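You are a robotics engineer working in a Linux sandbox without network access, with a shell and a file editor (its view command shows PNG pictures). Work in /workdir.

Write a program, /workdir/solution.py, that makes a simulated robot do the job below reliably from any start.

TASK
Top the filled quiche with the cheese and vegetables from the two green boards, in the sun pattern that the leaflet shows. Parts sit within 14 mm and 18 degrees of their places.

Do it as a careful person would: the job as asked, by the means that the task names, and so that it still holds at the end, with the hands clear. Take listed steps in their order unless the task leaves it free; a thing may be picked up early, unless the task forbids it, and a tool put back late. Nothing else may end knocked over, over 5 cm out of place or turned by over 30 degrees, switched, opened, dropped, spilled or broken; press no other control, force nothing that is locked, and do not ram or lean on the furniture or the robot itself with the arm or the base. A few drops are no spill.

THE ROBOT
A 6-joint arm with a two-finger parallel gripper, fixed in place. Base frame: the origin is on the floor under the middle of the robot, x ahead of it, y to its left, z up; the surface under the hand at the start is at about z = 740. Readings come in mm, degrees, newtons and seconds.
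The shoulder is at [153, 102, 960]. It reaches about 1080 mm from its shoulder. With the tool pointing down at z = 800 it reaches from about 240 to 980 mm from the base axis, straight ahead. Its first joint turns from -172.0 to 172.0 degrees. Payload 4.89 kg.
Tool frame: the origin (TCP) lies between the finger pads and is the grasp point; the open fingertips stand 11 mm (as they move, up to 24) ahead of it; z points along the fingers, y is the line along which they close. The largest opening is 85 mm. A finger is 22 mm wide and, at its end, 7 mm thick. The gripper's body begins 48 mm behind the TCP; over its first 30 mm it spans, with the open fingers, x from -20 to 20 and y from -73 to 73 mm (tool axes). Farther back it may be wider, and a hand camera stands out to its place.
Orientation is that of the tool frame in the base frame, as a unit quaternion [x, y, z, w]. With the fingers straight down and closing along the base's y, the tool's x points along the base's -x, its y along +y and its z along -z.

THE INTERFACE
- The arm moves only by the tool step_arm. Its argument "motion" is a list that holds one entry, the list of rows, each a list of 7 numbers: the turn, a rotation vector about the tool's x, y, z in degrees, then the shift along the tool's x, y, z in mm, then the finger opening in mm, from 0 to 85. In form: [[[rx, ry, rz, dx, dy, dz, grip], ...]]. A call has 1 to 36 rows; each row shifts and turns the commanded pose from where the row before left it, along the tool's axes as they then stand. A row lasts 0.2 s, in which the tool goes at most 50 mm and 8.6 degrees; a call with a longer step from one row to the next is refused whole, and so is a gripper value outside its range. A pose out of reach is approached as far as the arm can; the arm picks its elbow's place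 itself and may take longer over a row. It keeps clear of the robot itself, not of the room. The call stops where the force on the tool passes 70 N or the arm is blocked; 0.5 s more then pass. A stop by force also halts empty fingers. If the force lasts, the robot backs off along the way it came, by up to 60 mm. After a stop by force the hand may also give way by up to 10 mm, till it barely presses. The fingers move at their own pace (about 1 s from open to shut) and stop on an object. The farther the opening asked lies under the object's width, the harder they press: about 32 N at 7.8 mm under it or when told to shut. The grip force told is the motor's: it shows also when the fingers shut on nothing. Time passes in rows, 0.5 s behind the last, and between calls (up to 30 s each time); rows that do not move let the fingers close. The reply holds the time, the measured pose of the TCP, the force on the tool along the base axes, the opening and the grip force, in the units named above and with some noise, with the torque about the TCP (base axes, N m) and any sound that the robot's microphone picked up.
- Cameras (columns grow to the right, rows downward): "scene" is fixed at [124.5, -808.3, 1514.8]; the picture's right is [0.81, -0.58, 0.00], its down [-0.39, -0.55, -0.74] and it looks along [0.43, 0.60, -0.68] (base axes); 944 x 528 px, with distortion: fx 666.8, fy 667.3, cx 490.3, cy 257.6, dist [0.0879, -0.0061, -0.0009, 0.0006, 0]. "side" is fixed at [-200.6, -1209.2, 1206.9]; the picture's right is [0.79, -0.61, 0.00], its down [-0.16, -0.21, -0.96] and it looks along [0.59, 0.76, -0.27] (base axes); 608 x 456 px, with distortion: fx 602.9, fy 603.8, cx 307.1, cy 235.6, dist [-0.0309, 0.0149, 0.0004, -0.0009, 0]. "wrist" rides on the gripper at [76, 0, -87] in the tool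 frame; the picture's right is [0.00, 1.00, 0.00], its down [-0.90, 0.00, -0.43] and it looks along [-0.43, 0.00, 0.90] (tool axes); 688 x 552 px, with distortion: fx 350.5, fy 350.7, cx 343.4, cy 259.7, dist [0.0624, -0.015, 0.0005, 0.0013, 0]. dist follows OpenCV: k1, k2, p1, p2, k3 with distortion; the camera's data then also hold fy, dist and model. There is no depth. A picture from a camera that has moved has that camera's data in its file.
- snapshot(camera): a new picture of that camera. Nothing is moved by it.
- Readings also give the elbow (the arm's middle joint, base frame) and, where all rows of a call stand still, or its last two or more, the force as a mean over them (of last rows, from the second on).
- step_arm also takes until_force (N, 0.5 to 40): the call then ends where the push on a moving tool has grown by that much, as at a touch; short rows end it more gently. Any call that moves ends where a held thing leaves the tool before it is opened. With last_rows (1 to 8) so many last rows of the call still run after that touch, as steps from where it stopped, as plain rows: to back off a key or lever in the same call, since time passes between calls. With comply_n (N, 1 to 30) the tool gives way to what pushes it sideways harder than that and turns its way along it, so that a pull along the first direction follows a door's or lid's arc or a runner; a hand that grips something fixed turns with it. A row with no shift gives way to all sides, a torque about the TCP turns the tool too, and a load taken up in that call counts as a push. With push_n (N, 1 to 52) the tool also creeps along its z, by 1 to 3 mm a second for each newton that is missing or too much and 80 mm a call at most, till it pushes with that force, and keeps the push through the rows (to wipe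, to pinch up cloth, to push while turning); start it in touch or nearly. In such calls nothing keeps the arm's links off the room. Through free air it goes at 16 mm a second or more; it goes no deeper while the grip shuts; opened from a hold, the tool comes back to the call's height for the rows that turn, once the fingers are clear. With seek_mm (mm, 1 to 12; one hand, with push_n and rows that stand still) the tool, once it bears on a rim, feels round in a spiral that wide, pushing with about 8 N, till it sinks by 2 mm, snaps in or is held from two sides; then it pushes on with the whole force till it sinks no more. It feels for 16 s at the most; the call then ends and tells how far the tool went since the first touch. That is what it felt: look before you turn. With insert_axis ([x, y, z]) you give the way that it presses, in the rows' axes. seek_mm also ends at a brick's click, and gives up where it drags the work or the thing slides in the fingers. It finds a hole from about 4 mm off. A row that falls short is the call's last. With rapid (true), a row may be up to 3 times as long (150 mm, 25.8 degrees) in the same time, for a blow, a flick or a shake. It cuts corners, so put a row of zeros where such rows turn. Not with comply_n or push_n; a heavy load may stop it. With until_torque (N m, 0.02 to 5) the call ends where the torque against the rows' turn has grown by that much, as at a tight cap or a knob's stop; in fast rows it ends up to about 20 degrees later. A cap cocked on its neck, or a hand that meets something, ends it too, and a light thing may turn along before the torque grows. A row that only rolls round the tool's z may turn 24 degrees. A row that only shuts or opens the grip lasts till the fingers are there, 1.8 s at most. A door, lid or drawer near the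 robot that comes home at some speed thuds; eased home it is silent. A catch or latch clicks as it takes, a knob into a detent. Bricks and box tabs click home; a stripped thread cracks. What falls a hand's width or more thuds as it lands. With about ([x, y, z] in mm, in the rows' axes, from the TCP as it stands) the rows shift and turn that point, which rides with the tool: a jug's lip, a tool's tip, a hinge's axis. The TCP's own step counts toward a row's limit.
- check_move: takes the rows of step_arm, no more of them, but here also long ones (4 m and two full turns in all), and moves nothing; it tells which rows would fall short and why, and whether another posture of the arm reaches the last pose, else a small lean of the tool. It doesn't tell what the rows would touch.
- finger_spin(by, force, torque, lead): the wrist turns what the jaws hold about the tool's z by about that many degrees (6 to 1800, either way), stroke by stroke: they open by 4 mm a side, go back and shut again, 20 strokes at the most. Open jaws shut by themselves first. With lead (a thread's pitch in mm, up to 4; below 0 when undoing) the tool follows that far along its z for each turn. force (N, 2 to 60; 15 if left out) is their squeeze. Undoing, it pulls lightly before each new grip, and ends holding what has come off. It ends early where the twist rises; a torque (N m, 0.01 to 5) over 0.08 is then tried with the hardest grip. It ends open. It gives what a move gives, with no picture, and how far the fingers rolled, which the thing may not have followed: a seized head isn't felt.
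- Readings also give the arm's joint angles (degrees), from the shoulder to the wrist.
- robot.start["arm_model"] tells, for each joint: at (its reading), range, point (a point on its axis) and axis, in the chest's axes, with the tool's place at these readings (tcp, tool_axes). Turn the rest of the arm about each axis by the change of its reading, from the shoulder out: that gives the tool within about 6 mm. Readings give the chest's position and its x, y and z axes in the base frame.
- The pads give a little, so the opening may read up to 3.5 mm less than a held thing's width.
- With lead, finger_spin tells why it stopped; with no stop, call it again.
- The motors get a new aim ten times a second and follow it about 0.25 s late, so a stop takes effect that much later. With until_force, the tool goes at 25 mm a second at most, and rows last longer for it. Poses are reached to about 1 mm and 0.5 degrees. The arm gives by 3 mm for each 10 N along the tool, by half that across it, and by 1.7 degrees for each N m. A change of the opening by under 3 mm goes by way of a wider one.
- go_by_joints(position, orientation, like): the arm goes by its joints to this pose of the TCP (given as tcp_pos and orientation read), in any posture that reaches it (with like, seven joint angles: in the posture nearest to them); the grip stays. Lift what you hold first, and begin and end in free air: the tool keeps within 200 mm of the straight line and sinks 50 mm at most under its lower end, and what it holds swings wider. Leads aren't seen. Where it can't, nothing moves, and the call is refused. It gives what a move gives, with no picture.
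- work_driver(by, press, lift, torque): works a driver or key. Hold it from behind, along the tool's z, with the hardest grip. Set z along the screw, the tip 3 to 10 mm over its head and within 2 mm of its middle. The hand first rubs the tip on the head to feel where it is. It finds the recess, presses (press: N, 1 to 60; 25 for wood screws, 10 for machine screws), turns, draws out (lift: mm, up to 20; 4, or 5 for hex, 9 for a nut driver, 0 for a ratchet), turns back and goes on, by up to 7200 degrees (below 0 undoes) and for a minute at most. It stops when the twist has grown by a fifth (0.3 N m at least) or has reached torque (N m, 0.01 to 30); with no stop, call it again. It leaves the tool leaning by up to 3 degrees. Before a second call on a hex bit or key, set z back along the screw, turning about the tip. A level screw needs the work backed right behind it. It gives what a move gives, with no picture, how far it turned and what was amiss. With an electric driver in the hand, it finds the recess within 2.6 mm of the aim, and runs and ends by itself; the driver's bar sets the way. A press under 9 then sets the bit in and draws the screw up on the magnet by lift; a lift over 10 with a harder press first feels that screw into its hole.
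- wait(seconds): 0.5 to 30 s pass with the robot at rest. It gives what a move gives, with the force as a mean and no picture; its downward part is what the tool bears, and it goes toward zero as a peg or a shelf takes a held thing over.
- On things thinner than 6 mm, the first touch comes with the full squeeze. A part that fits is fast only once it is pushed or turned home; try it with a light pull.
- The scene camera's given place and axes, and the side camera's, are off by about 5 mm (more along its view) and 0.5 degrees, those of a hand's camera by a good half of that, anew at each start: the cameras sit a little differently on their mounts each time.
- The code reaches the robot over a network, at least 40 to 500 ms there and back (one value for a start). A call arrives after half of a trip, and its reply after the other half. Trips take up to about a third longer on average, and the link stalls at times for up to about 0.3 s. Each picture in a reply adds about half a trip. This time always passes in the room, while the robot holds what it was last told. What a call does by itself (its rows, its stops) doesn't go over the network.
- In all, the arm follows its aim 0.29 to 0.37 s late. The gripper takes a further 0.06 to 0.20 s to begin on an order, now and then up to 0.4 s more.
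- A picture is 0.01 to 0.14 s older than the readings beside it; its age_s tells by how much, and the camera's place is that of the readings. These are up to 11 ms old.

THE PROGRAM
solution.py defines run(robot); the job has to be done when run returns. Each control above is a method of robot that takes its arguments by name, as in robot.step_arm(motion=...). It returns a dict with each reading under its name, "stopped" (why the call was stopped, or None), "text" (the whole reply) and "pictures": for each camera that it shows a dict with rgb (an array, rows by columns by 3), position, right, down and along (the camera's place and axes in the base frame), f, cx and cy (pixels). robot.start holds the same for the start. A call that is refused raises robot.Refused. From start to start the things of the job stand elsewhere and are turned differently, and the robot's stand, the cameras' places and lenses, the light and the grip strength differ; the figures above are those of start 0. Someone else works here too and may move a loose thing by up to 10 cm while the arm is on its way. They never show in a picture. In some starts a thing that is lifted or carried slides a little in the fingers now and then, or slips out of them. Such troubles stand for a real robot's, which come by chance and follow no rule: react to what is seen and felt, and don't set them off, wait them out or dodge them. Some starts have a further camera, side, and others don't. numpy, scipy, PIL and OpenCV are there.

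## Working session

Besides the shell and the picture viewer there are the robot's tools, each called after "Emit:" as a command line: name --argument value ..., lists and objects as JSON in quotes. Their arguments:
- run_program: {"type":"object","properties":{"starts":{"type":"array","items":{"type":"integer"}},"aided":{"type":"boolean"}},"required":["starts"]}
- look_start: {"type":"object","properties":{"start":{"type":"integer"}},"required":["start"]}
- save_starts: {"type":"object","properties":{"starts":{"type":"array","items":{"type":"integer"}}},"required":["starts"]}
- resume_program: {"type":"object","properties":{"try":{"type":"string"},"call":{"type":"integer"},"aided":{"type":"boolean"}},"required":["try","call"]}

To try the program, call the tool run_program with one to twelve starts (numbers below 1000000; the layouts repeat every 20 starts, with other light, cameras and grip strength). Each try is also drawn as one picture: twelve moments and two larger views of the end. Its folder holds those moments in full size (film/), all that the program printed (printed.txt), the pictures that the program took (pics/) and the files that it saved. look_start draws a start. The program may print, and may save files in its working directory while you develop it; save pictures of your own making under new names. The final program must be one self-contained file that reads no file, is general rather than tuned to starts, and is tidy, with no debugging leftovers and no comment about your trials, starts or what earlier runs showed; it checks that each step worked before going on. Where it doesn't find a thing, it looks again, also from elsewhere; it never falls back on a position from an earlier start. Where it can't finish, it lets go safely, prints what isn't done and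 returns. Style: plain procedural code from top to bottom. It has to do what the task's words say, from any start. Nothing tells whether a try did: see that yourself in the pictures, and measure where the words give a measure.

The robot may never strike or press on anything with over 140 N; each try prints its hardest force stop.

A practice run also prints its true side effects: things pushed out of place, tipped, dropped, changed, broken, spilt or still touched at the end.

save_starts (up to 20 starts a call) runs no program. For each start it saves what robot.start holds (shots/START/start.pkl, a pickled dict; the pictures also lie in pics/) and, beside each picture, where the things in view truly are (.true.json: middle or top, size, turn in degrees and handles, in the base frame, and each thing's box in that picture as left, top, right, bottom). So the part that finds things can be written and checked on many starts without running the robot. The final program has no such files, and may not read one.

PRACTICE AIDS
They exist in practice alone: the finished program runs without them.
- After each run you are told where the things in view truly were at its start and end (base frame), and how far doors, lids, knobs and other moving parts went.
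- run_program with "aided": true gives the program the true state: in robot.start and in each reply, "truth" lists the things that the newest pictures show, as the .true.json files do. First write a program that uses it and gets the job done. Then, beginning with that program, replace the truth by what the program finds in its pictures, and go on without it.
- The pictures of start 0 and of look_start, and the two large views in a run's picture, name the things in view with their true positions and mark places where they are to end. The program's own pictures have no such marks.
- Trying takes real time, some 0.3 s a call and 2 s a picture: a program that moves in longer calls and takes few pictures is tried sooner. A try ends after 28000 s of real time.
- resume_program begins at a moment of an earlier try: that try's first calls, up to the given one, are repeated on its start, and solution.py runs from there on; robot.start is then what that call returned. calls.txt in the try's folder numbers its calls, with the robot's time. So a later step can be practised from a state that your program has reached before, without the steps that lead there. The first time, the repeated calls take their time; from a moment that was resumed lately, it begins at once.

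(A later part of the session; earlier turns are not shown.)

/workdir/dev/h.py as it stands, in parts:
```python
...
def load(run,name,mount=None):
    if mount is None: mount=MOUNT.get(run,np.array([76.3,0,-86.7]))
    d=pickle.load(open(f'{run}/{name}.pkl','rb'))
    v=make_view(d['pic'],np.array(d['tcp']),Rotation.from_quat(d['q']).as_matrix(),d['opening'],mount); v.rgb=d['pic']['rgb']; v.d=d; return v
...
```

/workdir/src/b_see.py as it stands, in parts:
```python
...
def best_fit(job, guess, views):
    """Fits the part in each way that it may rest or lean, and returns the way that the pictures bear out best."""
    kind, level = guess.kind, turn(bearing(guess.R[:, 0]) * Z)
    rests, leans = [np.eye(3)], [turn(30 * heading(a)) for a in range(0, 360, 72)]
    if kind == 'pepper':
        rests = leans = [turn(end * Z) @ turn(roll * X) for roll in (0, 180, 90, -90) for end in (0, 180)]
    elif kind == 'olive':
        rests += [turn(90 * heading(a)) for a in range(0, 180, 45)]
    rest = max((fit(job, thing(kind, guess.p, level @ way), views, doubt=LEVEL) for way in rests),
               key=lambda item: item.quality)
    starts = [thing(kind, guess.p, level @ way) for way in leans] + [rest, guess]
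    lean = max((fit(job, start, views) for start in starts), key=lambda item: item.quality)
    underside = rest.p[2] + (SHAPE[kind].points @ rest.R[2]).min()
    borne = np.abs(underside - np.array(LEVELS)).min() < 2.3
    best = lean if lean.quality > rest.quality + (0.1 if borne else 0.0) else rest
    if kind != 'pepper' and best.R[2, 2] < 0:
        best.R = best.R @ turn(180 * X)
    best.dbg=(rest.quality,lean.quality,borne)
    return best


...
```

```bash
cd /workdir; cat src/c_plan.py src/d_move.py
```

```text
# ---------------------------------------------------------------- room for the hand

def leaning(yaw, lean, toward):
    """Tool axes turned by yaw, with the fingers swung by lean from straight down toward a bearing."""
    return turn(lean * heading(toward - 90)) @ turn(yaw * Z) @ DOWN


def posture(p, R):
    """The arm for tool poses: its first and last joint, the wrist's two housings, and whether it gets there."""
    wrist = p - 242 * R[..., 2]
    radius = length((wrist - SHOULDER)[..., :2])
    first = np.radians(bearing(wrist - SHOULDER)) - np.arcsin(134 / np.maximum(radius, 135))
    across = np.stack([-np.sin(first), np.cos(first), 0 * first], -1)
    ahead = unit(np.cross(R[..., 2], across))
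    housings = np.stack([wrist - 110 * ahead, wrist - 100 * ahead - 134 * across], -2)
    last = np.degrees(np.arctan2((ahead * R[..., 1]).sum(-1), -(ahead * R[..., 0]).sum(-1)))
    spare = np.minimum.reduce([STRETCH - length(housings[..., 1, :] - SHOULDER), radius - 310, 170 - abs(last)])
    return Record(first=np.degrees(first), last=last, housings=housings, spare=spare)


def finger_points(opening):
    """Points on both fingers and their links in the tool frame, for one opening or for an array of them."""
    pad = np.r_[grid((-11, -5.5, 0, 5.5, 11), (0, 7.5), (0,)), grid((-11, 0, 11), (0, 7.5), (-7, -15, -25, -37))]
    links = [(x, 9.5 + 0.55 * (back - 7), -back) for x in (-8, 8) for back in (8, 16, 26, 38)]
    points = np.r_[pad, links, grid((-19, 19), (0, 30), (-48,))]
    points = points + np.stack([0 * opening, opening / 2, tip(opening)], -1)[..., None, :]
    return np.concatenate([points, points * (1, -1, 1)], -2)


def room_gap(job, points, parts, upward=1.0):
    """Distance from the points to the table, the walls behind and left of it, and all that stands on it."""
    walls = (job.table.half - ((points - job.table.p) @ job.table.R)[..., :2]).min(-1)
    distance = np.minimum(upward * (points[..., 2] - TABLE_Z), walls)
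    for item in [job.dish, job.leaflet] + job.boards + parts:
        near = length(points - item.p) < length(np.array(SIZE[item.kind])) / 2 + 100
        distance[near] = np.minimum(distance[near], gap(item, points[near], upward))
    return distance


def placed(p, R, points):
    """Points given in the tool frame, for each of the tool poses."""
    return points @ np.swapaxes(R, -1, -2) + p[..., None, :]


def body_gap(job, p, R):
    body = room_gap(job, placed(p, R, BODY[:, :3]), []) - BODY[:, 3]
    return np.minimum(body.min(-1), room_gap(job, posture(p, R).housings, []).min(-1) - 62)


def way_out(R):
    """The direction nearest to straight up in which the fingers slide off a part."""
    return unit(Z - R[..., 2:, 1] * R[..., 1])


def posture_cost(p, R):
    """Low for an upright hand well within reach, endless for a pose that the arm can't take."""
    arm, lean = posture(p, R), tilt(-R)
    slope = np.degrees(np.arcsin(np.minimum(abs(R[..., 2, 1]), 1)))
    fine = (arm.spare > 2) & (posture(p + HOVER * way_out(R), R).spare > 2) & (lean < 62) & (slope < 40)
    return np.where(fine, (lean / 22) ** 2 + (slope / 15) ** 2 + abs(arm.last) / 400, np.inf)


def crowding_cost(job, p, R, width, opening, parts):
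    """Low where the fingers have room, both shut and on their way in or out, endless where they have none."""
    wide = placed(p, R, finger_points(opening))
    points = np.concatenate([placed(p, R, finger_points(width - 2)), wide, wide + 10 * way_out(R)[:, None]], 1)
    fingers, body = room_gap(job, points, parts, 2.5).min(1), body_gap(job, p, R)
    cost = 0.6 * np.maximum(3.5 - fingers, 0) ** 2 + 0.15 * np.maximum(20 - body, 0)
    return np.where((fingers > -1.5) & (body > 5), cost, np.inf)


# ---------------------------------------------------------------- choosing a grip and a place

def pinches(kind):
    """Lines along which a part can be pinched: middle, direction, width, the face that a pad meets, and a cost."""
    long, _, thick = SIZE[kind]
    if kind != 'pepper':
        face = grid((-3, 0, 3), np.linspace(-0.45, 0.45, 9) * thick)
        return [(np.zeros(3), heading(a), long, face, 0) for a in range(0, 180, 15)]
    side = grid((-7, 0, 7), np.linspace(-4, 4, 9))
    lines = [(np.array([x, 0.004 * x * x - 0.5, 0]), heading(90 + 0.4 * x), 12.5 - 0.003 * x * x, side, abs(x) / 6)
             for x in (0, -8, 8, -16, 16, -23, 23)]
    return lines + [(np.zeros(3), Z, thick, grid(np.linspace(-5, 5, 9), (-7, 0, 7)), 2),
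                    (3 * Y, X, long, grid((-3, 0, 3), np.linspace(-4, 4, 9)), 2)]


def grips(kind):
    """Tool poses in the part's frame that pinch it, with a cost for how little of it the pads cover."""
    found = []
    offsets = grid((-8, -4, 0, 4, 8), (0.2, 1.2, 2.2, 3.2, 4.2, 5.5, 7))    # of the pinch from the pad's tip
    for middle, line, width, face, cost in pinches(kind):
        approach = -Z if line[2] == 0 else -X
        for closing in (line, -line):
            for pitch in range(-180, 180, 10):
                R = np.c_[np.cross(closing, approach), closing, approach] @ turn(pitch * Y)
                on_pad = (np.c_[face[:, 0], 0 * face[:, 0], face[:, 1]] @ turn(pitch * Y))[:, ::2]
                across, inward = offsets[:, :1] + on_pad[:, 0], offsets[:, 1:] - on_pad[:, 1]
                cover = (ramp(11 - abs(across), -0.5, 0.5) * ramp(inward, -0.5, 0.5)).mean(1)
                for (aside, depth), share in zip(offsets[cover > 0.35], cover[cover > 0.35]):
                    found.append((middle - R @ (aside, 0, tip(width - 2) - depth), R, width,
                                  cost + 10 * (1 - share) + abs(aside) / 10))
    p, R, width, cost = map(np.array, zip(*found))
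    return Record(p=p, R=R, width=width, cost=cost)


GRIPS = {kind: grips(kind) for kind in COUNT}


def goal_set(kind, places):
    """All the poses in which a part may be let go, from (place, way it lies, turns about z, cost)."""
    goals = []
    for point, way, yaws, cost in places:
        for R in [way] + ([way @ turn(180 * X)] if kind != 'pepper' else []):
            rest = -(SHAPE[kind].points @ R[2]).min()
            goals += [(point + (rest + drop) * Z, turn(yaw * Z) @ R, cost + 0.7 * drop, drop)
                      for yaw in yaws for drop in (0, 2.5, 5)]
    p, R, cost, drop = map(np.array, zip(*goals))
    return Record(p=p, R=R, cost=cost, drop=drop)


def plan_place(job, goals, hold_p, hold_R, width, parts):
    """The best goal for a part that is held with the tool at this pose in the part's frame."""
    p, R = goals.p + goals.R @ hold_p, goals.R @ hold_R
    cost = goals.cost + posture_cost(p, R)
    best = None
    for batch in np.array_split(np.argsort(cost), 1 + len(cost) // 60):
        if cost[batch[0]] >= (best.cost if best else np.inf):
            break
        widths = np.full(len(batch), width)
        total = cost[batch] + crowding_cost(job, p[batch], R[batch], widths, widths + RELEASE, parts)
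        k = batch[total.argmin()]
        if total.min() < (best.cost if best else np.inf):
            best = Record(p=p[k], R=R[k], part_p=goals.p[k] - goals.drop[k] * Z, part_R=goals.R[k],
                          drop=goals.drop[k], cost=total.min())
    return best


def plan_transfer(job, part, goals, parts):
    """The best pair of a grip on the part and a goal for it, among the other parts; None if there is none."""
    options = GRIPS[part.kind]
    p, R = part.p + options.p @ part.R.T, part.R @ options.R
    # The least that the goal will cost, which depends on how far the hand has to lean there.
    ups, which = np.unique(goals.R[:, 2].round(2), axis=0, return_inverse=True)
    leans = np.degrees(np.arccos(np.clip(-options.R[..., 2] @ ups.T, -1, 1)))
    cheapest = [goals.cost[which.ravel() == k].min() for k in range(len(ups))]
    later = np.where(leans < 62, (leans / 22) ** 2 + cheapest, np.inf).min(1)
    rough = options.cost + posture_cost(p, R) + later
    order = np.argsort(rough)[:np.isfinite(rough).sum()]
    tips = placed(p[order], R[order], finger_points(options.width[order] - 2)[:, [0, 9, 46, 55]])
    order = order[room_gap(job, tips, []).min(1) > 0] if len(order) else order
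    picks = []
    for start in range(0, len(order), 200):
        batch = order[start:start + 200]
        if len(picks) > 60 and rough[batch[0]] > sorted(picks)[60][0]:
            break
        for margin, extra in ((18, 0), (12, 0.8), (7, 2.5)):
            width = options.width[batch]
            total = rough[batch] + extra + crowding_cost(job, p[batch], R[batch], width, width + margin, parts)
            picks += [(cost, k, margin) for cost, k in zip(total, batch) if np.isfinite(cost)]
    best, tried = None, set()
    for cost, k, margin in sorted(picks):
        if best and (cost >= best.cost or len(tried) > 25) or len(tried) > 200:
            break
        if k not in tried:
            tried.add(k)
            place = plan_place(job, goals, options.p[k], options.R[k], options.width[k], parts)
            if place and (not best or cost - later[k] + place.cost < best.cost):
                best = Record(p=p[k], R=R[k], width=options.width[k], opening=options.width[k] + margin,
                              place=place, cost=cost - later[k] + place.cost)
    return best


def plan_path(job, p, R, load):
    """Tool poses from here to the given one: the lowest arc that keeps the hand and its load clear."""
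    ends = []
    for end_p, end_R in ((job.p, job.R), (p, R)):
        lean = unit(np.cross(-Z, end_R[:, 2])) * tilt(-end_R)
        arm = posture(end_p, end_R)
        yaw = bearing((turn(-lean) @ end_R @ DOWN)[:, 0])
        ends.append(np.r_[end_p, lean, yaw + 360 * np.round((arm.first - arm.last - yaw) / 360)])
    change = ends[1] - ends[0]
    count = int(max(length(change[:3]) / 12, (length(change[3:6]) + abs(change[6])) / 4)) + 12
    t = np.linspace(0, 1, count)
    straight = ends[0] + t[:, None] * change
    turns = turn(straight[:, 3:6]) @ turn(straight[:, 6:] * Z) @ DOWN
    arc = np.minimum(1, 6 * np.minimum(t, 1 - t))[:, None]
    hand = np.r_[finger_points(np.float64(job.opening)), finger_points(np.float64(job.grip)), load]
    best, most = None, -np.inf
    for rise, pull in sorted(grid((0, 15, 30, 50, 80, 120, 180, 260), (0, 50, 120, 200)), key=sum):
        points = straight[:, :3] + arc * rise * Z - pull * np.sin(np.pi * t)[:, None] * X
        free = np.minimum(room_gap(job, placed(points, turns, hand), job.parts).min(1), body_gap(job, points, turns))
        wanted = np.minimum(10, np.minimum(free[0] + 40 * t, free[-1] + 40 * (1 - t)) - 1)
        reach = posture(points, turns).spare
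        score = min((free - wanted).min(), reach.min() + 3 - min(reach[0], 0))
        if score > most:
            best, most = list(zip(points, turns)), score
        if score >= 0:
            break
    return best if most > -5 else None


def viewpoints(job, point, count):
    """Tool poses with open fingers from which the camera sees the point closely and from different sides."""
    toward = bearing(point - SHOULDER)
    spots = np.array([(40, 80, 85), (40, -80, 85), (0, 0, 70), (70, 0, 80), (10, 70, 115), (10, -70, 115), (0, 0, 130)])
    turns = np.array([leaning(toward + yaw, lean, toward)
                      for yaw in (0, -45, 45, -90, 90) for lean in (0, 10, 20, 30, 40)])
    R = np.repeat(turns, len(spots), axis=0)
    p = point - (R @ np.tile(spots, (len(turns), 1))[..., None])[..., 0]
    eyes = p + R @ job.mount
    room = np.minimum(body_gap(job, p, R), room_gap(job, placed(p, R, finger_points(np.float64(85))), job.parts).min(1))
    rays = unit(eyes - point)
    slant = np.degrees(np.arccos(rays[:, 2]))
    cost = (posture_cost(p, R) + length(eyes - point) / 25 + np.maximum(slant - 38, 0) / 3
            + abs(posture(p, R).last) / 100 + np.where((room > 18) & in_sight(job, eyes, point), 0, np.inf))
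    chosen = []
    for _ in range(count):
        apart = np.degrees(np.arccos(np.clip(rays @ rays[chosen].T, -1, 1))).min(1, initial=90)
        total = cost + np.maximum(45 - apart, 0) / 4
        if np.isfinite(total.min()):
            chosen.append(int(total.argmin()))
            cost[chosen[-1]] = np.inf
    return [(p[k], R[k]) for k in sorted(chosen, key=lambda k: length(p[k] - job.p))]


# ---------------------------------------------------------------- moving

class Trouble(Exception):
    """A step did not work; the robot looks again and starts that part over."""


def note_readings(job, reply):
    job.p = np.array(reply['tcp_pos'], float)
    job.R = Rotation.from_quat(reply['orientation']).as_matrix()
    job.opening = float(np.clip(reply['opening'], 0, 85))


def follow(job, poses, pace=40, **options):
    """Takes the tool through the poses, at most pace mm a row. Returns why it stopped short, or None."""
    rows, p0, R0 = [], job.p, job.R
    for k, (p, R) in enumerate(poses):
        if k + 1 < len(poses) and length(poses[k + 1][0] - p0) < pace and length(turn_vector(R0.T @ poses[k + 1][1])) < 8:
            continue
        twist = turn_vector(R0.T @ R)
        count = int(max(length(p - p0) / pace, length(twist) / 8.2)) + 1
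        for i in range(count):
            shift = (R0 @ turn(twist * i / count)).T @ (p - p0) / count
            rows.append([*map(float, twist / count), *map(float, shift), float(job.grip)])
        p0, R0 = p, R
    for start in range(0, len(rows), 36):
        reply = job.robot.step_arm(motion=[rows[start:start + 36]], **options)
        note_readings(job, reply)
        if reply['stopped']:
            return reply['stopped']
    return None


def set_grip(job, opening):
    job.grip = min(85.0, max(0.0, float(opening)))
    note_readings(job, job.robot.step_arm(motion=[[[0, 0, 0, 0, 0, 0, job.grip]] * 2]))


def travel(job, p, R, load=np.zeros((0, 3))):
    """Goes to the pose through free air."""
    path = plan_path(job, p, R, load)
    if not path:
        raise Trouble('no free way for the hand')
    stopped = follow(job, path)
    if stopped or length(job.p - p) > 15:
        raise Trouble(f'the move ended early ({stopped})')


def lower(job, p, R, beyond=0.0):
    """Comes down on the pose from above, slowly at the end, and stops at a touch. Returns the height left."""
    up = way_out(R)
    height = max((job.p - p) @ up, 8)
    follow(job, [(p + height * up, R)])
    if not follow(job, [(p + 7 * up, R)], pace=5, until_force=4):
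        follow(job, [(p - beyond * up, R)], pace=1.5, until_force=2)
    return (job.p - p) @ up


def back_off(job, height):
    follow(job, [(job.p + height * way_out(job.R), job.R)], pace=10)


def look(job):
    picture = job.robot.snapshot(camera='wrist')['pictures']['wrist']
    return make_view(picture, job.p, job.R, job.opening, job.mount)
```

```bash
cd /workdir; cat src/e_job.py; cat dev/h.py; cat dev/t9.py
```

```text
# ---------------------------------------------------------------- looking round

def fly(job, p, R):
    """Goes to a pose high over the table, by way of that height."""
    job.grip = 85.0
    if job.table:
        return travel(job, p, R)
    if follow(job, [(np.r_[job.p[:2], max(job.p[2], p[2])], job.R), (p, R)]):
        raise Trouble('the way over the table is blocked')


def find_dish(job):
    """Finds the quiche from above, and sets the camera's place right against its bright filling."""
    for x, y in ((560, -50), (700, -50), (600, -300), (600, 200)):
        fly(job, np.array([x, y, LOOKOUT_Z]), DOWN)
        view = look(job)
        job.wood = wood_colour([view])
        job.dish = spot_dish(job, [view])
        if job.dish:
            break
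    else:
        raise Trouble('the quiche is not to be seen')
    for height in (80, 60, 110):
        over = job.dish.p + (-25, 0, height)
        follow(job, [(np.r_[over[:2], job.p[2]], DOWN), (over, DOWN)])
        mount, error = find_mount(job.robot.snapshot(camera='wrist')['pictures']['wrist'], job.p, job.R, job.opening)
        if error < 0.8 and length(mount - job.mount) < 16:
            job.mount = mount
            return


def lookouts(job, number):
    """Six tool poses from which the camera covers the table; each round has them a little elsewhere."""
    dx, dy, dz = ((0, 0, 0), (-60, -70, -15), (50, -130, 10))[number % 3]
    poses = []
    for x, y, lean in ((-130, 380, 0), (-130, 0, 0), (-130, -380, 0), (60, -380, 8), (60, 0, 8), (60, 380, 8)):
        p = np.r_[job.dish.p[:2] + (x + dx, y + dy), LOOKOUT_Z + dz]
        R = leaning(0, lean, 0)
        while posture(p, R).spare < 10 and p[0] > 500:
            p[0] -= 10
        poses.append((p, R))
    return poses


def survey(job):
    """Looks over the whole table, and notes where the furniture and the parts are."""
    views = []
    for _ in range(3):
        for p, R in lookouts(job, job.surveys):
            fly(job, p, R)
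            views.append(look(job))
        job.surveys += 1
        job.wood = wood_colour(views[1::6])
        move_dish(job, spot_dish(job, views[1::3]) or job.dish, views)
        job.leaflet = spot_leaflet(job, views) or job.leaflet
        job.boards = max(spot_boards(job, views), job.boards, key=len)
        if job.leaflet and len(job.boards) == 2:
            job.table = job.table or spot_table(job, views)
        if job.table:
            break
    else:
        raise Trouble('the boards and the leaflet are not to be seen')
    job.parts = [part for part in job.parts if slot_of(job, part)]
    for kind in COUNT:
        known = [part for part in job.parts if part.kind == kind]
        if len(known) < COUNT[kind]:
            seen = spot(job, views, kind, job.table.p, job.table.half + 30)
            fresh = [part for part in seen if not any(same_part(part, other) for other in known + job.phantoms)]
            job.parts += fresh[:COUNT[kind] - len(known)]
    print('survey', [(p.kind[:3], p.p.round().tolist(), round(p.quality, 2)) for p in job.parts if not slot_of(job, p)])  # DEV


def move_dish(job, guess, views):
    """Notes the dish's place anew; what lies on it goes along."""
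    dish = refit(job, guess, views)
    if dish.quality > 0.35:
        shift = dish.p - job.dish.p
        for part in job.parts:
            if length(shift) > 5 and length((part.p - job.dish.p)[:2]) < CRUST_RADIUS:
                part.p = part.p + shift
        job.dish = dish
    return dish.quality > 0.35


def close_views(job, point, count):
    job.grip = 85.0
    views = []
    for p, R in viewpoints(job, point, count):
        travel(job, p, R)
        views.append(look(job))
    return views


def examine(job, part, count=3):
    """Looks closely at a part and its neighbours. Returns whether it is there; else it is struck off the list."""
    views = close_views(job, part.p, count)
    others = [other for other in job.parts if other is not part]
    found = best_fit(job, part, views) if views else thing(part.kind, part.p)
    if found.quality < 0.65 or any(same_part(found, other) for other in others):
        seen = [best_fit(job, item, views) for item in spot(job, views, part.kind, part.p, (130, 130))[:4]]
        seen = [item for item in seen + [found] if not any(same_part(item, other) for other in others)]
        found = max(seen, key=lambda item: item.quality - length(item.p - part.p) / 1000, default=thing(part.kind, part.p))
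    print('  examine', part.kind, part.p.round(1), '->', found.p.round(1), 'tilt', tilt(found.R).round(), 'yaw', bearing(found.R[:, 0]).round(), 'q', round(found.quality, 2))  # DEV
    if found.quality < 0.42:
        job.parts = others
        return False
    moved = length(found.p - part.p) > 25
    part.p, part.R, part.quality = found.p, found.R, found.quality
    if moved:
        return examine(job, part, count)
    for other in others:
        if length(other.p - part.p) < 100 and not slot_of(job, other):
            found = best_fit(job, other, views)
            if found.quality > 0.55 and not same_part(found, part):
                other.p, other.R = found.p, found.R
    for board in job.boards:
        if gap(board, part.p) < 60:
            found = fit(job, board, views, (5, 3, 2), (1, 1, 0.02, 0.02, 0.02, 0.3))
            board.p, board.R = found.p, found.R
    return True


# ---------------------------------------------------------------- the pattern

def slots(job, kind):
    """Where the parts of a kind belong: the point that each lies on, and its turn."""
    radius, first, height = PATTERN[kind]
    angles = first + 72 * np.arange(COUNT[kind])
    return [Record(p=np.r_[job.dish.p[:2], FILLING_Z + height] + radius * heading(a), R=turn(a * Z)) for a in angles]


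def sits_in(part, slot):
    error = part.p - slot.p - SIZE[part.kind][2] / 2 * Z
    askew = length(turn_vector(part.R @ slot.R.T)) if part.kind == 'pepper' else tilt(part.R)
    return length(error[:2]) < 7 and abs(error[2]) < 4 and askew < 10


def slot_of(job, part):
    return next((slot for slot in slots(job, part.kind) if sits_in(part, slot)), None)


def open_slots(job, kind):
    parts = [part for part in job.parts if part.kind == kind]
    return [slot for slot in slots(job, kind) if not any(sits_in(part, slot) for part in parts)]


def clear_spots(job, part):
    """Points on the boards with plenty of room, where a part can be put down to be gripped afresh."""
    points = np.concatenate([placed(board.p, board.R, grid(range(-100, 101, 20), range(-60, 61, 20), (4.5,)))
                             for board in job.boards])
    room = np.min([gap(item, points) for item in job.parts + [job.dish, job.leaflet] if item is not part], axis=0)
    score = (np.minimum(room, 80) - length(points - part.p) / 20 - np.maximum(length(points - SHOULDER) - 780, 0) / 3
             - 100 * (length(points - part.p) < 30))
    return points[np.argsort(-score)[:6:2]]


def goals_for(job, part, aside):
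    """Where the part may go: to an open slot, or to a clear spot if it has to be turned or gripped otherwise."""
    every = range(0, 360, 15)
    others = [other for other in job.parts if other is not part]
    places = []
    for slot in [] if aside else open_slots(job, part.kind):
        body = placed(slot.p + SIZE[part.kind][2] / 2 * Z, slot.R, SHAPE[part.kind].rim * 0.9)
        if all(gap(other, body).min() > 0 for other in others):
            places.append((slot.p, slot.R, (0,) if part.kind == 'pepper' else every, 0))
    for point in clear_spots(job, part):
        places.append((point, np.eye(3), every[::2], 12))
        if part.kind == 'pepper' and tilt(part.R) > 135:    # turned over by way of its hollow side
            places += [(point, turn(-90 * X), every[::2], 12), (point, turn(180 * X), every[::2], 35)]
        elif part.kind == 'pepper' and tilt(part.R) > 45:
            places.append((point, turn(90 * np.sign(part.R[2, 1]) * X), every[::2], 35))
    return goal_set(part.kind, places)


# ---------------------------------------------------------------- moving one part

def holding(job):
    return job.opening > job.grip + 1.2


def pick_up(job, part, plan):
    """Grips the part as planned, after a last look that it is still there, and lifts it."""
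    job.grip = plan.opening
    travel(job, plan.p + HOVER * way_out(plan.R), plan.R)
    seen = fit(job, part, [look(job)], (4, 3, 2, 1.5), (3, 3, 0.2, 0.5, 0.5, 5))
    print('  hover', (seen.p - part.p).round(1), round(seen.quality, 2))  # DEV
    if seen.quality < 0.3 or length(seen.p - part.p) > 4:
        raise Trouble(f'the {part.kind} is not where it was')
    left = lower(job, plan.p + (seen.p - part.p) * (0.7, 0.7, 0), plan.R)
    if left > 2.5:
        raise Trouble('the fingers came down on something')
    set_grip(job, plan.width - SQUEEZE)
    print('  left', round(left, 1), 'grip', job.grip, job.opening)  # DEV
    if not holding(job) or job.opening > plan.width + 5:
        set_grip(job, plan.opening)
        raise Trouble(f'the fingers missed the {part.kind}')
    job.parts.remove(part)
    job.load = thing(part.kind, plan.R.T @ (part.p - plan.p), plan.R.T @ part.R)
    back_off(job, HOVER)


def held_part(job):
    return thing(job.load.kind, job.p + job.R @ job.load.p, job.R @ job.load.R)


def put_down(job, part, plan, aside):
    """Carries the held part to its goal, allows for how it now sits in the fingers, and lets it go there."""
    place = plan.place
    for _ in range(3):
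        if not holding(job):
            raise Trouble(f'the {part.kind} slipped out of the fingers')
        travel(job, place.p + HOVER * way_out(place.R), place.R, placed(job.load.p, job.load.R, SHAPE[part.kind].points[::17]))
        view = look(job)
        if length((place.part_p - job.dish.p)[:2]) < CRUST_RADIUS and not move_dish(job, job.dish, [view]):
            move_dish(job, spot_dish(job, [view]) or job.dish, [view])
        seen = fit(job, held_part(job), [view], (8, 5, 3, 2, 1.5), (3, 3, 1.5, 6, 6, 6))
        print('  in hand', (job.R.T @ (seen.p - held_part(job).p)).round(1), turn_vector(job.R.T @ seen.R @ job.load.R.T).round(), round(seen.quality, 2), job.opening, 'dish', job.dish.p.round(1), round(job.dish.quality, 2))  # DEV
        if seen.quality > 0.45:
            job.load.p = job.R.T @ (seen.p - job.p)
            if length(turn_vector(job.R.T @ seen.R @ job.load.R.T)) > 9 or part.kind == 'pepper':
                job.load.R = settle_turn(job, seen)
        goals = goals_for(job, part, aside)
        goals.cost += length(goals.p - place.part_p) / 50 + length(turn_vector(goals.R @ place.part_R.T)) / 30
        hold_R = job.load.R.T
        better = plan_place(job, goals, -hold_R @ job.load.p, hold_R, plan.width, job.parts) or place
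        near = length(better.p - place.p) < 12 and length(turn_vector(better.R @ place.R.T)) < 16
        place = better
        if near:
            break
    left = lower(job, place.p, place.R, beyond=3)
    print('  down', place.part_p.round(1), 'left', round(left, 1), job.opening)  # DEV
    lost = not holding(job)
    set_grip(job, plan.width + RELEASE)
    job.load = None
    part.p, part.R = place.part_p, place.part_R
    job.parts.append(part)
    back_off(job, HOVER + 10)


def settle_turn(job, seen):
    """The held part's turn in the tool frame. The pads keep it from rolling, so only the rest is believed."""
    change = turn_vector(job.R.T @ seen.R @ job.load.R.T)
    return turn(change * (0, abs(change[1]) > 8, 1)) @ job.load.R


def move_part(job, part, aside=False):
    """Takes a part to its slot or, if need be, a step toward it. A part that is in the way goes aside first."""
    others = [other for other in job.parts if other is not part]
    goals = goals_for(job, part, aside)
    plan = plan_transfer(job, part, goals, others)
    if not aside and (not plan or plan.cost > 25):
        for other in sorted(others, key=lambda other: length(other.p - part.p))[:2]:
            if length(other.p - part.p) < 70 and not slot_of(job, other):
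                freed = plan_transfer(job, part, goals, [rest for rest in others if rest is not other])
                if freed and (not plan or freed.cost < plan.cost - 10) and examine(job, other):
                    return move_part(job, other, aside=True)
    if not plan:
        raise Trouble(f'the {part.kind} cannot be gripped where it lies')
    print(f'plan {part.kind} cost {plan.cost:.1f} w {plan.width:.0f} open {plan.opening:.0f} lean {tilt(-plan.R):.0f} j6 {posture(plan.p, plan.R).last:.0f} -> {plan.place.part_p.round()} tilt {tilt(plan.place.part_R):.0f} lean {tilt(-plan.place.R):.0f} cost {plan.place.cost:.1f} drop {plan.place.drop}')  # DEV
    pick_up(job, part, plan)
    put_down(job, part, plan, aside)
    examine(job, part, 2)


def recover(job):
    """After a trouble: lets go of what is still held where the hand is, and lifts the hand clear."""
    if job.load:
        fallen = held_part(job)
        if holding(job):
            follow(job, [(np.r_[job.p[:2], TABLE_Z], job.R)], pace=2, until_force=2)
            fallen = held_part(job)
            set_grip(job, job.opening + 3 + RELEASE)
        fallen.p[2] = FILLING_Z + 5 if length((fallen.p - job.dish.p)[:2]) < 125 else BOARD_Z
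        job.parts.append(fallen)
        job.load = None
    back_off(job, HOVER)


# ---------------------------------------------------------------- the job

def lay(job, kind):
    """Fills all the slots of one kind. Returns whether that succeeded."""
    searches = 0
    for _ in range(6 + 4 * COUNT[kind]):
        if not open_slots(job, kind):
            return True
        loose = [part for part in job.parts if part.kind == kind and not slot_of(job, part)]
        try:
            if loose:
                part = min(loose, key=lambda part: length(part.p - job.dish.p) + 300 * getattr(part, 'tries', 0))
                if examine(job, part) and not slot_of(job, part):
                    move_part(job, part)
            elif searches < 4:
                searches += 1
                survey(job)
            else:
                break
        except Trouble as trouble:
            print(f'Starting over, because {trouble}.')
            if loose:
                part.tries = getattr(part, 'tries', 0) + 1
            recover(job)
    return not open_slots(job, kind)


def check_pattern(job):
    """Looks at the whole quiche and notes anew where the parts on it lie."""
    views = []
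    for side in (-70, 0, 70):
        job.grip = 85.0
        travel(job, job.dish.p + (25 - 0.7 * abs(side), side, 130), DOWN)
        views.append(look(job))
    move_dish(job, job.dish, views)
    for part in list(job.parts):
        if slot_of(job, part) and part.kind not in ('aubergine', 'cheese'):
            seen = fit(job, part, views, (4, 3, 2, 1.5), LEVEL)
            print('  final', part.kind, (seen.p - slot_of(job, part).p).round(1), round(seen.quality, 2))  # DEV
            if seen.quality < 0.5 or not slot_of(job, seen):
                examine(job, part)


def run(robot):
    job = Record(robot=robot, grip=85.0, load=None, parts=[], phantoms=[], boards=[], table=None, leaflet=None, surveys=0)
    note_readings(job, robot.start)
    job.mount = (robot.start['pictures']['wrist']['position'] - job.p) @ job.R
    try:
        find_dish(job)
        survey(job)
        for _ in range(3):
            if not all(lay(job, kind) for kind in COUNT):
                break
            check_pattern(job)
            if not any(open_slots(job, kind) for kind in COUNT):
                break
        fly(job, np.r_[job.dish.p[:2] - (130, 0), 980], DOWN)
    except (Trouble, robot.Refused) as trouble:
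        print(f'Stopping, because {trouble}.')
        recover(job)
    missing = [f'{len(open_slots(job, kind))} x {kind}' for kind in COUNT if open_slots(job, kind)] if job.table else ['everything']
    print('Not in place: ' + ', '.join(missing) if missing else 'The quiche is topped.')
    return job  # DEV
import sys,glob,os,pickle,time,json
import numpy as np, cv2
src=''.join(open(f).read() for f in sorted(glob.glob('/workdir/src/[a-y]_*.py')))
open('/workdir/dev/core.py','w').write(src)
sys.path.insert(0,'/workdir/dev')
from core import *
RUNS=sorted(glob.glob('/workdir/runs/004_*')+glob.glob('/workdir/runs/006_*'))
MOUNT=pickle.load(open('/workdir/dev/mount.pkl','rb')) if os.path.exists('/workdir/dev/mount.pkl') else {}
def load(run,name,mount=None):
    if mount is None: mount=MOUNT.get(run,np.array([76.3,0,-86.7]))
    d=pickle.load(open(f'{run}/{name}.pkl','rb'))
    v=make_view(d['pic'],np.array(d['tcp']),Rotation.from_quat(d['q']).as_matrix(),d['opening'],mount); v.rgb=d['pic']['rgb']; v.d=d; return v
def kind_of(n):
    for k in ('aubergine','cheese','courgette','pepper','tomato','olive'):
        if k in n: return k
    return 'dish'
def truth(run): return sorted(pickle.load(open(f'{run}/T.pkl','rb')),key=lambda t:-t['centre'][1])
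def crop(v,img,item,half=45,out=150,draw=True):
    c=project(v,item.p); s=half*v.focal[0]/((item.p-v.p)@v.R[:,2]); k=out/2/s
    M=np.array([[k,0,out/2-k*c[0]],[0,k,out/2-k*c[1]]])
    if img.ndim==2: img=np.dstack([np.nan_to_num(img,nan=.3)*255]*3).astype(np.uint8)
    o=cv2.warpAffine(np.ascontiguousarray(img[:,:,::-1]),M,(out,out))
    if draw:
        for u in project(v,contour(item,v)[0])@M[:,:2].T+M[:,2]: cv2.circle(o,(int(round(u[0])),int(round(u[1]))),0,(255,0,255),-1)
    return o
def sheet(tiles,n,name='/workdir/v/m.png'):
    while len(tiles)%n: tiles.append(0*tiles[0])
    cv2.imwrite(name,np.vstack([np.hstack(tiles[i:i+n]) for i in range(0,len(tiles),n)]))
from h import *
for run in RUNS:
    if len(sys.argv)>1 and run[-2:] not in sys.argv[1:]: continue
    V=[load(run,f'sv{i}') for i in range(6)]
    job=Record(wood=wood_colour(V[1:2]),mount=MOUNT[run],p=np.array([600,0,1000.]),R=DOWN,opening=85,grip=85)
    job.dish=spot_dish(job,V[1:2]); job.boards=spot_boards(job,V); job.table=spot_table(job,V); job.leaflet=spot_leaflet(job,V)
    job.parts=[]
    for i,t in enumerate(truth(run)):
        k=kind_of(t['name'])
        if k=='dish': continue
        W=[load(run,f'p{i:02d}_{j}') for j in range(3) if os.path.exists(f'{run}/p{i:02d}_{j}.pkl')]
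        job.parts.append(best_fit(job,thing(k,t['centre'],turn(t['yaw']*Z)),W) if W and t['tilt'] else thing(k,t['centre'],turn(t['yaw']*Z)))
    print(run)
    for k in COUNT:
        for part in [p for p in job.parts if p.kind==k]:
          for n in range(4):
            t0=time.time(); vp=viewpoints(job,part.p,3); paths=[]
            for p,R in vp: paths.append(plan_path(job,p,R,np.zeros((0,3))) is not None); job.p,job.R=p,R
            t1=time.time(); plan=plan_transfer(job,part,goals_for(job,part,False),[o for o in job.parts if o is not part]); t2=time.time()
            if not plan: print('  NONE',k,part.p.round(),tilt(part.R).round()); break
            for q in (plan,plan.place):
                p=q.p+HOVER*way_out(q.R); paths.append(plan_path(job,p,q.R,np.zeros((0,3))) is not None); job.p,job.R=p,q.R
            if plan.cost>6 or not all(paths) or len(vp)<3 or t2-t0>3: print(f'  {k} {part.p.round()} tilt {tilt(part.R):.0f} cost {plan.cost:.1f} w {plan.width:.0f} open {plan.opening:.0f} lean {tilt(-plan.R):.0f} -> {(plan.place.part_p-job.dish.p).round()} tilt {tilt(plan.place.part_R):.0f} lean {tilt(-plan.place.R):.0f} cost {plan.place.cost:.1f} drop {plan.place.drop}',''.join('.' if x else 'X' for x in paths),round(t1-t0,1),round(t2-t1,1))
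            part.p,part.R=plan.place.part_p,plan.place.part_R
            if slot_of(job,part): break
```

```bash
cd /workdir; cat > src/z_dev.py <<'EOF'


# ---------------------------------------------------------------- DEV wrapper
import pickle, time, traceback, sys, io, builtins
real_run = run
class Logged:
    def __init__(self, robot):
        self.r = robot; self.start = robot.start; self.Refused = robot.Refused; self.n = 0; self.clock = 0; self.shots = 0
        self.log = open('log.txt', 'w'); self.truth = None
    def note(self, name, reply, extra=''):
        self.n += 1; self.clock = reply.get('clock', 0)
        print(f"    [{self.n} {name} t={self.clock} tcp={reply['tcp_pos']} F={reply['force']} op={reply['opening']} ff={reply['finger_force']} {extra} {reply['stopped'] or ''} {reply.get('sound') or reply.get('sounds') or ''}]", file=self.log, flush=True)
        if 'heard' in reply['text'] or 'thud' in reply['text'] or 'sound' in reply['text']: print('      TEXT', reply['text'].replace('\n', ' | '), file=self.log, flush=True)
    def step_arm(self, **k):
        reply = self.r.step_arm(**k); self.note('step', reply, f"rows={len(k['motion'][0])} g={k['motion'][0][-1][6]:.1f} uf={k.get('until_force')}"); return reply
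    def snapshot(self, **k):
        reply = self.r.snapshot(**k); self.note('snap', reply)
        if reply.get('truth'):
            self.truth = reply['truth']
            print('      TRUTH', [(t['name'], [round(c, 1) for c in t['centre']], t.get('yaw'), t.get('tilt')) for t in self.truth if 'centre' in t and np.linalg.norm(np.array(t['centre']) - reply['tcp_pos']) < 130], file=self.log, flush=True)
        return reply
    def __getattr__(self, name):
        f = getattr(self.r, name)
        def g(**k):
            reply = f(**k); self.note(name, reply); return reply
        return g
def run(robot):
    global print
    L = Logged(robot)
    def print(*a, **k):
        if 'file' in k: return builtins.print(*a, **k)
        builtins.print(*a, file=L.log, flush=True)
        if str(a[0]).startswith(('Start', 'Stop', 'Not in', 'The q', 'Trace')): builtins.print(*a)
    t = time.process_time()
    try:
        real_run(L)
    except Exception:
        print(traceback.format_exc())
    builtins.print(f'calls {L.n} clock {L.clock} cpu {time.process_time() - t:.0f}')
EOF
cat > dev/build.py <<'EOF'
import sys,glob,re
final=len(sys.argv)>1
src=''.join(open(f).read() for f in sorted(glob.glob('/workdir/src/[a-y]_*.py' if final else '/workdir/src/[a-z]_*.py')))
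if final: src=''.join(l for l in src.splitlines(True) if not l.rstrip().endswith('# DEV'))
open('/workdir/solution.py','w').write(src.rstrip()+'\n')
compile(src,'solution.py','exec'); print(len(src.splitlines()),'lines')
EOF
sed -i 's/    best.dbg=(rest.quality,lean.quality,borne)/    best.dbg=(rest.quality,lean.quality,borne)  # DEV/' src/b_see.py
python dev/build.py; time python -c "import solution"; python - <<'EOF'
import pickle
d=pickle.load(open('/workdir/shots/0/start.pkl','rb')); print(d.keys()); print(d['text'][:1500])
EOF
```

```text
1140 lines
dict_keys(['stopped', 'text', 'clock', 'tcp_pos', 'orientation', 'force', 'ft_torque', 'opening', 'finger_force', 'joint angles', 'elbow', 'chest position', 'chest axes', 'pictures', 'arm_model'])
clock: 0.0
tcp_pos: [531.4, -246.4, 987.2]
orientation: [0.0, 1.0, 0.0, 0.0]
force: [0.0, -0.2, 0.0]
ft_torque: [0.01, 0.0, 0.02]
opening: 84.8
finger_force: 0.2
joint angles: [-42.2, 7.2, 0.0, 105.6, 112.9, 90.0, -42.2]
elbow: [103.8, -30.3, 1381.5]
chest position: [0.1, 0.0, 960.1]
chest axes: [[1.0, 0.0, 0.0], [0.0, 1.0, 0.0], [0.0, 0.0, 1.0]]
real	0m2.968s
user	0m3.070s
sys	0m0.088s
```

Emit:
run_program --starts '[20]' --aided true

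```text
start 20: the program ran to its end; ended at 2 s after 2 calls; force stops 0; side effects: none; picture: runs/008_start20/film.png
truly, at the start (base frame, mm): filled quiche middle [637.0, -112.0, 754.0], turned -86.0 degrees; aubergine slice middle [626.0, 123.0, 754.0], turned -61.0 degrees; goat cheese slice middle [771.0, -348.0, 750.0], turned -102.0 degrees; courgette slice middle [677.0, -469.0, 754.0], turned 171.0 degrees; thick tomato slice middle [604.0, 358.0, 744.0], turned 149.0 degrees; yellow pepper strip middle [442.0, -354.0, 750.0], turned 177.0 degrees; black olive ring middle [802.0, -408.0, 744.0], turned 95.0 degrees; thick tomato slice middle [463.0, 275.0, 753.0], turned -72.0 degrees; yellow pepper strip middle [635.0, -307.0, 753.0], turned 137.0 degrees; black olive ring middle [436.0, -135.0, 744.0], turned -40.0 degrees; thick tomato slice middle [604.0, 216.0, 753.0], turned 10.0 degrees; yellow pepper strip middle [444.0, -466.0, 751.0], turned 35.0 degrees; black olive ring middle [470.0, -308.0, 753.0], turned 35.0 degrees; thick tomato slice middle [474.0, 155.0, 753.0], turned 48.0 degrees; yellow pepper strip middle [618.0, -577.0, 744.0], turned -25.0 degrees; black olive ring middle [714.0, -409.0, 753.0], turned -128.0 degrees
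truly, at the end (base frame, mm): filled quiche middle [637.0, -112.0, 754.0], turned -86.0 degrees; aubergine slice middle [626.0, 123.0, 754.0], turned -61.0 degrees; goat cheese slice middle [771.0, -348.0, 750.0], turned -102.0 degrees; courgette slice middle [677.0, -469.0, 754.0], turned 171.0 degrees; thick tomato slice middle [604.0, 358.0, 744.0], turned 149.0 degrees; yellow pepper strip middle [442.0, -354.0, 750.0], turned 177.0 degrees; black olive ring middle [802.0, -408.0, 744.0], turned 95.0 degrees; thick tomato slice middle [463.0, 275.0, 753.0], turned -72.0 degrees; yellow pepper strip middle [635.0, -307.0, 753.0], turned 137.0 degrees; black olive ring middle [436.0, -135.0, 744.0], turned -40.0 degrees; thick tomato slice middle [604.0, 216.0, 753.0], turned 10.0 degrees; yellow pepper strip middle [444.0, -466.0, 751.0], turned 35.0 degrees; black olive ring middle [470.0, -308.0, 753.0], turned 35.0 degrees; thick tomato slice middle [474.0, 155.0, 753.0], turned 48.0 degrees; yellow pepper strip middle [618.0, -577.0, 744.0], turned -25.0 degrees; black olive ring middle [714.0, -409.0, 753.0], turned -128.0 degrees
Traceback (most recent call last):
  File "solution.py", line 1137, in run
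    real_run(L)
    ~~~~~~~~^^^
  File "solution.py", line 1087, in run
    find_dish(job)
    ~~~~~~~~~^^^^^
  File "solution.py", line 776, in find_dish
    view = look(job)
  File "solution.py", line 757, in look
    picture = job.robot.snapshot(camera='wrist')['pictures']['wrist']
              ~~~~~~~~~~~~~~~~~~^^^^^^^^^^^^^^^^
  File "solution.py", line 1118, in snapshot
    reply = self.r.snapshot(**k); self.note('snap', reply)
                                  ~~~~~~~~~^^^^^^^^^^^^^^^
  File "solution.py", line 1113, in note
    print(f"    [{self.n} {name} t={self.clock} tcp={reply['tcp_pos']} F={reply['force']} op={reply['opening']} ff={reply['finger_force']} {extra} {reply['stopped'] or ''} {reply.get('sound') or reply.get('sounds') or ''}]", file=self.log, flush=True)
                                                     ~~~~~^^^^^^^^^^^
KeyError: 'tcp_pos'

calls 2 clock 0 cpu 0
```

```bash
cd /workdir; python - <<'EOF'
s=open('src/z_dev.py').read()
s=s.replace("""        self.n += 1; self.clock = reply.get('clock', 0)
""","""        self.n += 1; self.clock = reply.get('clock', self.clock)
        if 'tcp_pos' not in reply: return print(f'    [{self.n} {name}]', file=self.log, flush=True)
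        self.tcp = reply['tcp_pos']
""").replace("- reply['tcp_pos']) < 130","- self.tcp) < 130")
open('src/z_dev.py','w').write(s)
EOF
python dev/build.py
```

```text
1142 lines
```

Emit:
run_program --starts '[20]' --aided true

```text
start 20: the program ran to its end; ended at 142 s after 100 calls; force stops 0; side effects: sun ray is still touched; picture: runs/009_start20/film.png
truly, at the start (base frame, mm): filled quiche middle [637.0, -112.0, 754.0], turned -86.0 degrees; aubergine slice middle [626.0, 123.0, 754.0], turned -61.0 degrees; goat cheese slice middle [771.0, -348.0, 750.0], turned -102.0 degrees; courgette slice middle [677.0, -469.0, 754.0], turned 171.0 degrees; thick tomato slice middle [604.0, 358.0, 744.0], turned 149.0 degrees; yellow pepper strip middle [442.0, -354.0, 750.0], turned 177.0 degrees; black olive ring middle [802.0, -408.0, 744.0], turned 95.0 degrees; thick tomato slice middle [463.0, 275.0, 753.0], turned -72.0 degrees; yellow pepper strip middle [635.0, -307.0, 753.0], turned 137.0 degrees; black olive ring middle [436.0, -135.0, 744.0], turned -40.0 degrees; thick tomato slice middle [604.0, 216.0, 753.0], turned 10.0 degrees; yellow pepper strip middle [444.0, -466.0, 751.0], turned 35.0 degrees; black olive ring middle [470.0, -308.0, 753.0], turned 35.0 degrees; thick tomato slice middle [474.0, 155.0, 753.0], turned 48.0 degrees; yellow pepper strip middle [618.0, -577.0, 744.0], turned -25.0 degrees; black olive ring middle [714.0, -409.0, 753.0], turned -128.0 degrees
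truly, at the end (base frame, mm): filled quiche middle [637.0, -112.0, 754.0], turned -86.0 degrees; aubergine slice middle [637.0, -112.0, 768.0], turned -91.0 degrees; goat cheese slice middle [637.0, -112.0, 778.0], turned -118.0 degrees; courgette slice middle [638.0, -111.0, 788.0], turned -174.0 degrees; thick tomato slice middle [604.0, 358.0, 744.0], turned 149.0 degrees; yellow pepper strip middle [442.0, -354.0, 750.0], turned 178.0 degrees; black olive ring middle [802.0, -408.0, 744.0], turned 95.0 degrees; thick tomato slice middle [463.0, 275.0, 753.0], turned -72.0 degrees; yellow pepper strip middle [635.0, -307.0, 754.0], turned 136.0 degrees; black olive ring middle [436.0, -135.0, 744.0], turned -40.0 degrees; thick tomato slice middle [604.0, 216.0, 753.0], turned 10.0 degrees; yellow pepper strip middle [444.0, -466.0, 751.0], turned 34.0 degrees; black olive ring middle [470.0, -308.0, 753.0], turned 35.0 degrees; thick tomato slice middle [474.0, 155.0, 753.0], turned 48.0 degrees; yellow pepper strip middle [618.0, -577.0, 744.0], turned -25.0 degrees; black olive ring middle [714.0, -409.0, 753.0], turned -128.0 degrees
Traceback (most recent call last):
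  File "solution.py", line 1139, in run
    real_run(L)
    ~~~~~~~~^^^
  File "solution.py", line 1090, in run
    if not all(lay(job, kind) for kind in COUNT):
           ~~~^^^^^^^^^^^^^^^^^^^^^^^^^^^^^^^^^^
  File "solution.py", line 1090, in <genexpr>
    if not all(lay(job, kind) for kind in COUNT):
               ~~~^^^^^^^^^^^
  File "solution.py", line 1052, in lay
    move_part(job, part)
    ~~~~~~~~~^^^^^^^^^^^
  File "solution.py", line 1020, in move_part
    pick_up(job, part, plan)
    ~~~~~~~^^^^^^^^^^^^^^^^^
  File "solution.py", line 957, in pick_up
    job.parts.remove(part)
    ~~~~~~~~~~~~~~~~^^^^^^
ValueError: The truth value of an array with more than one element is ambiguous. Use a.any() or a.all()

calls 100 clock 141.9 cpu 17
```

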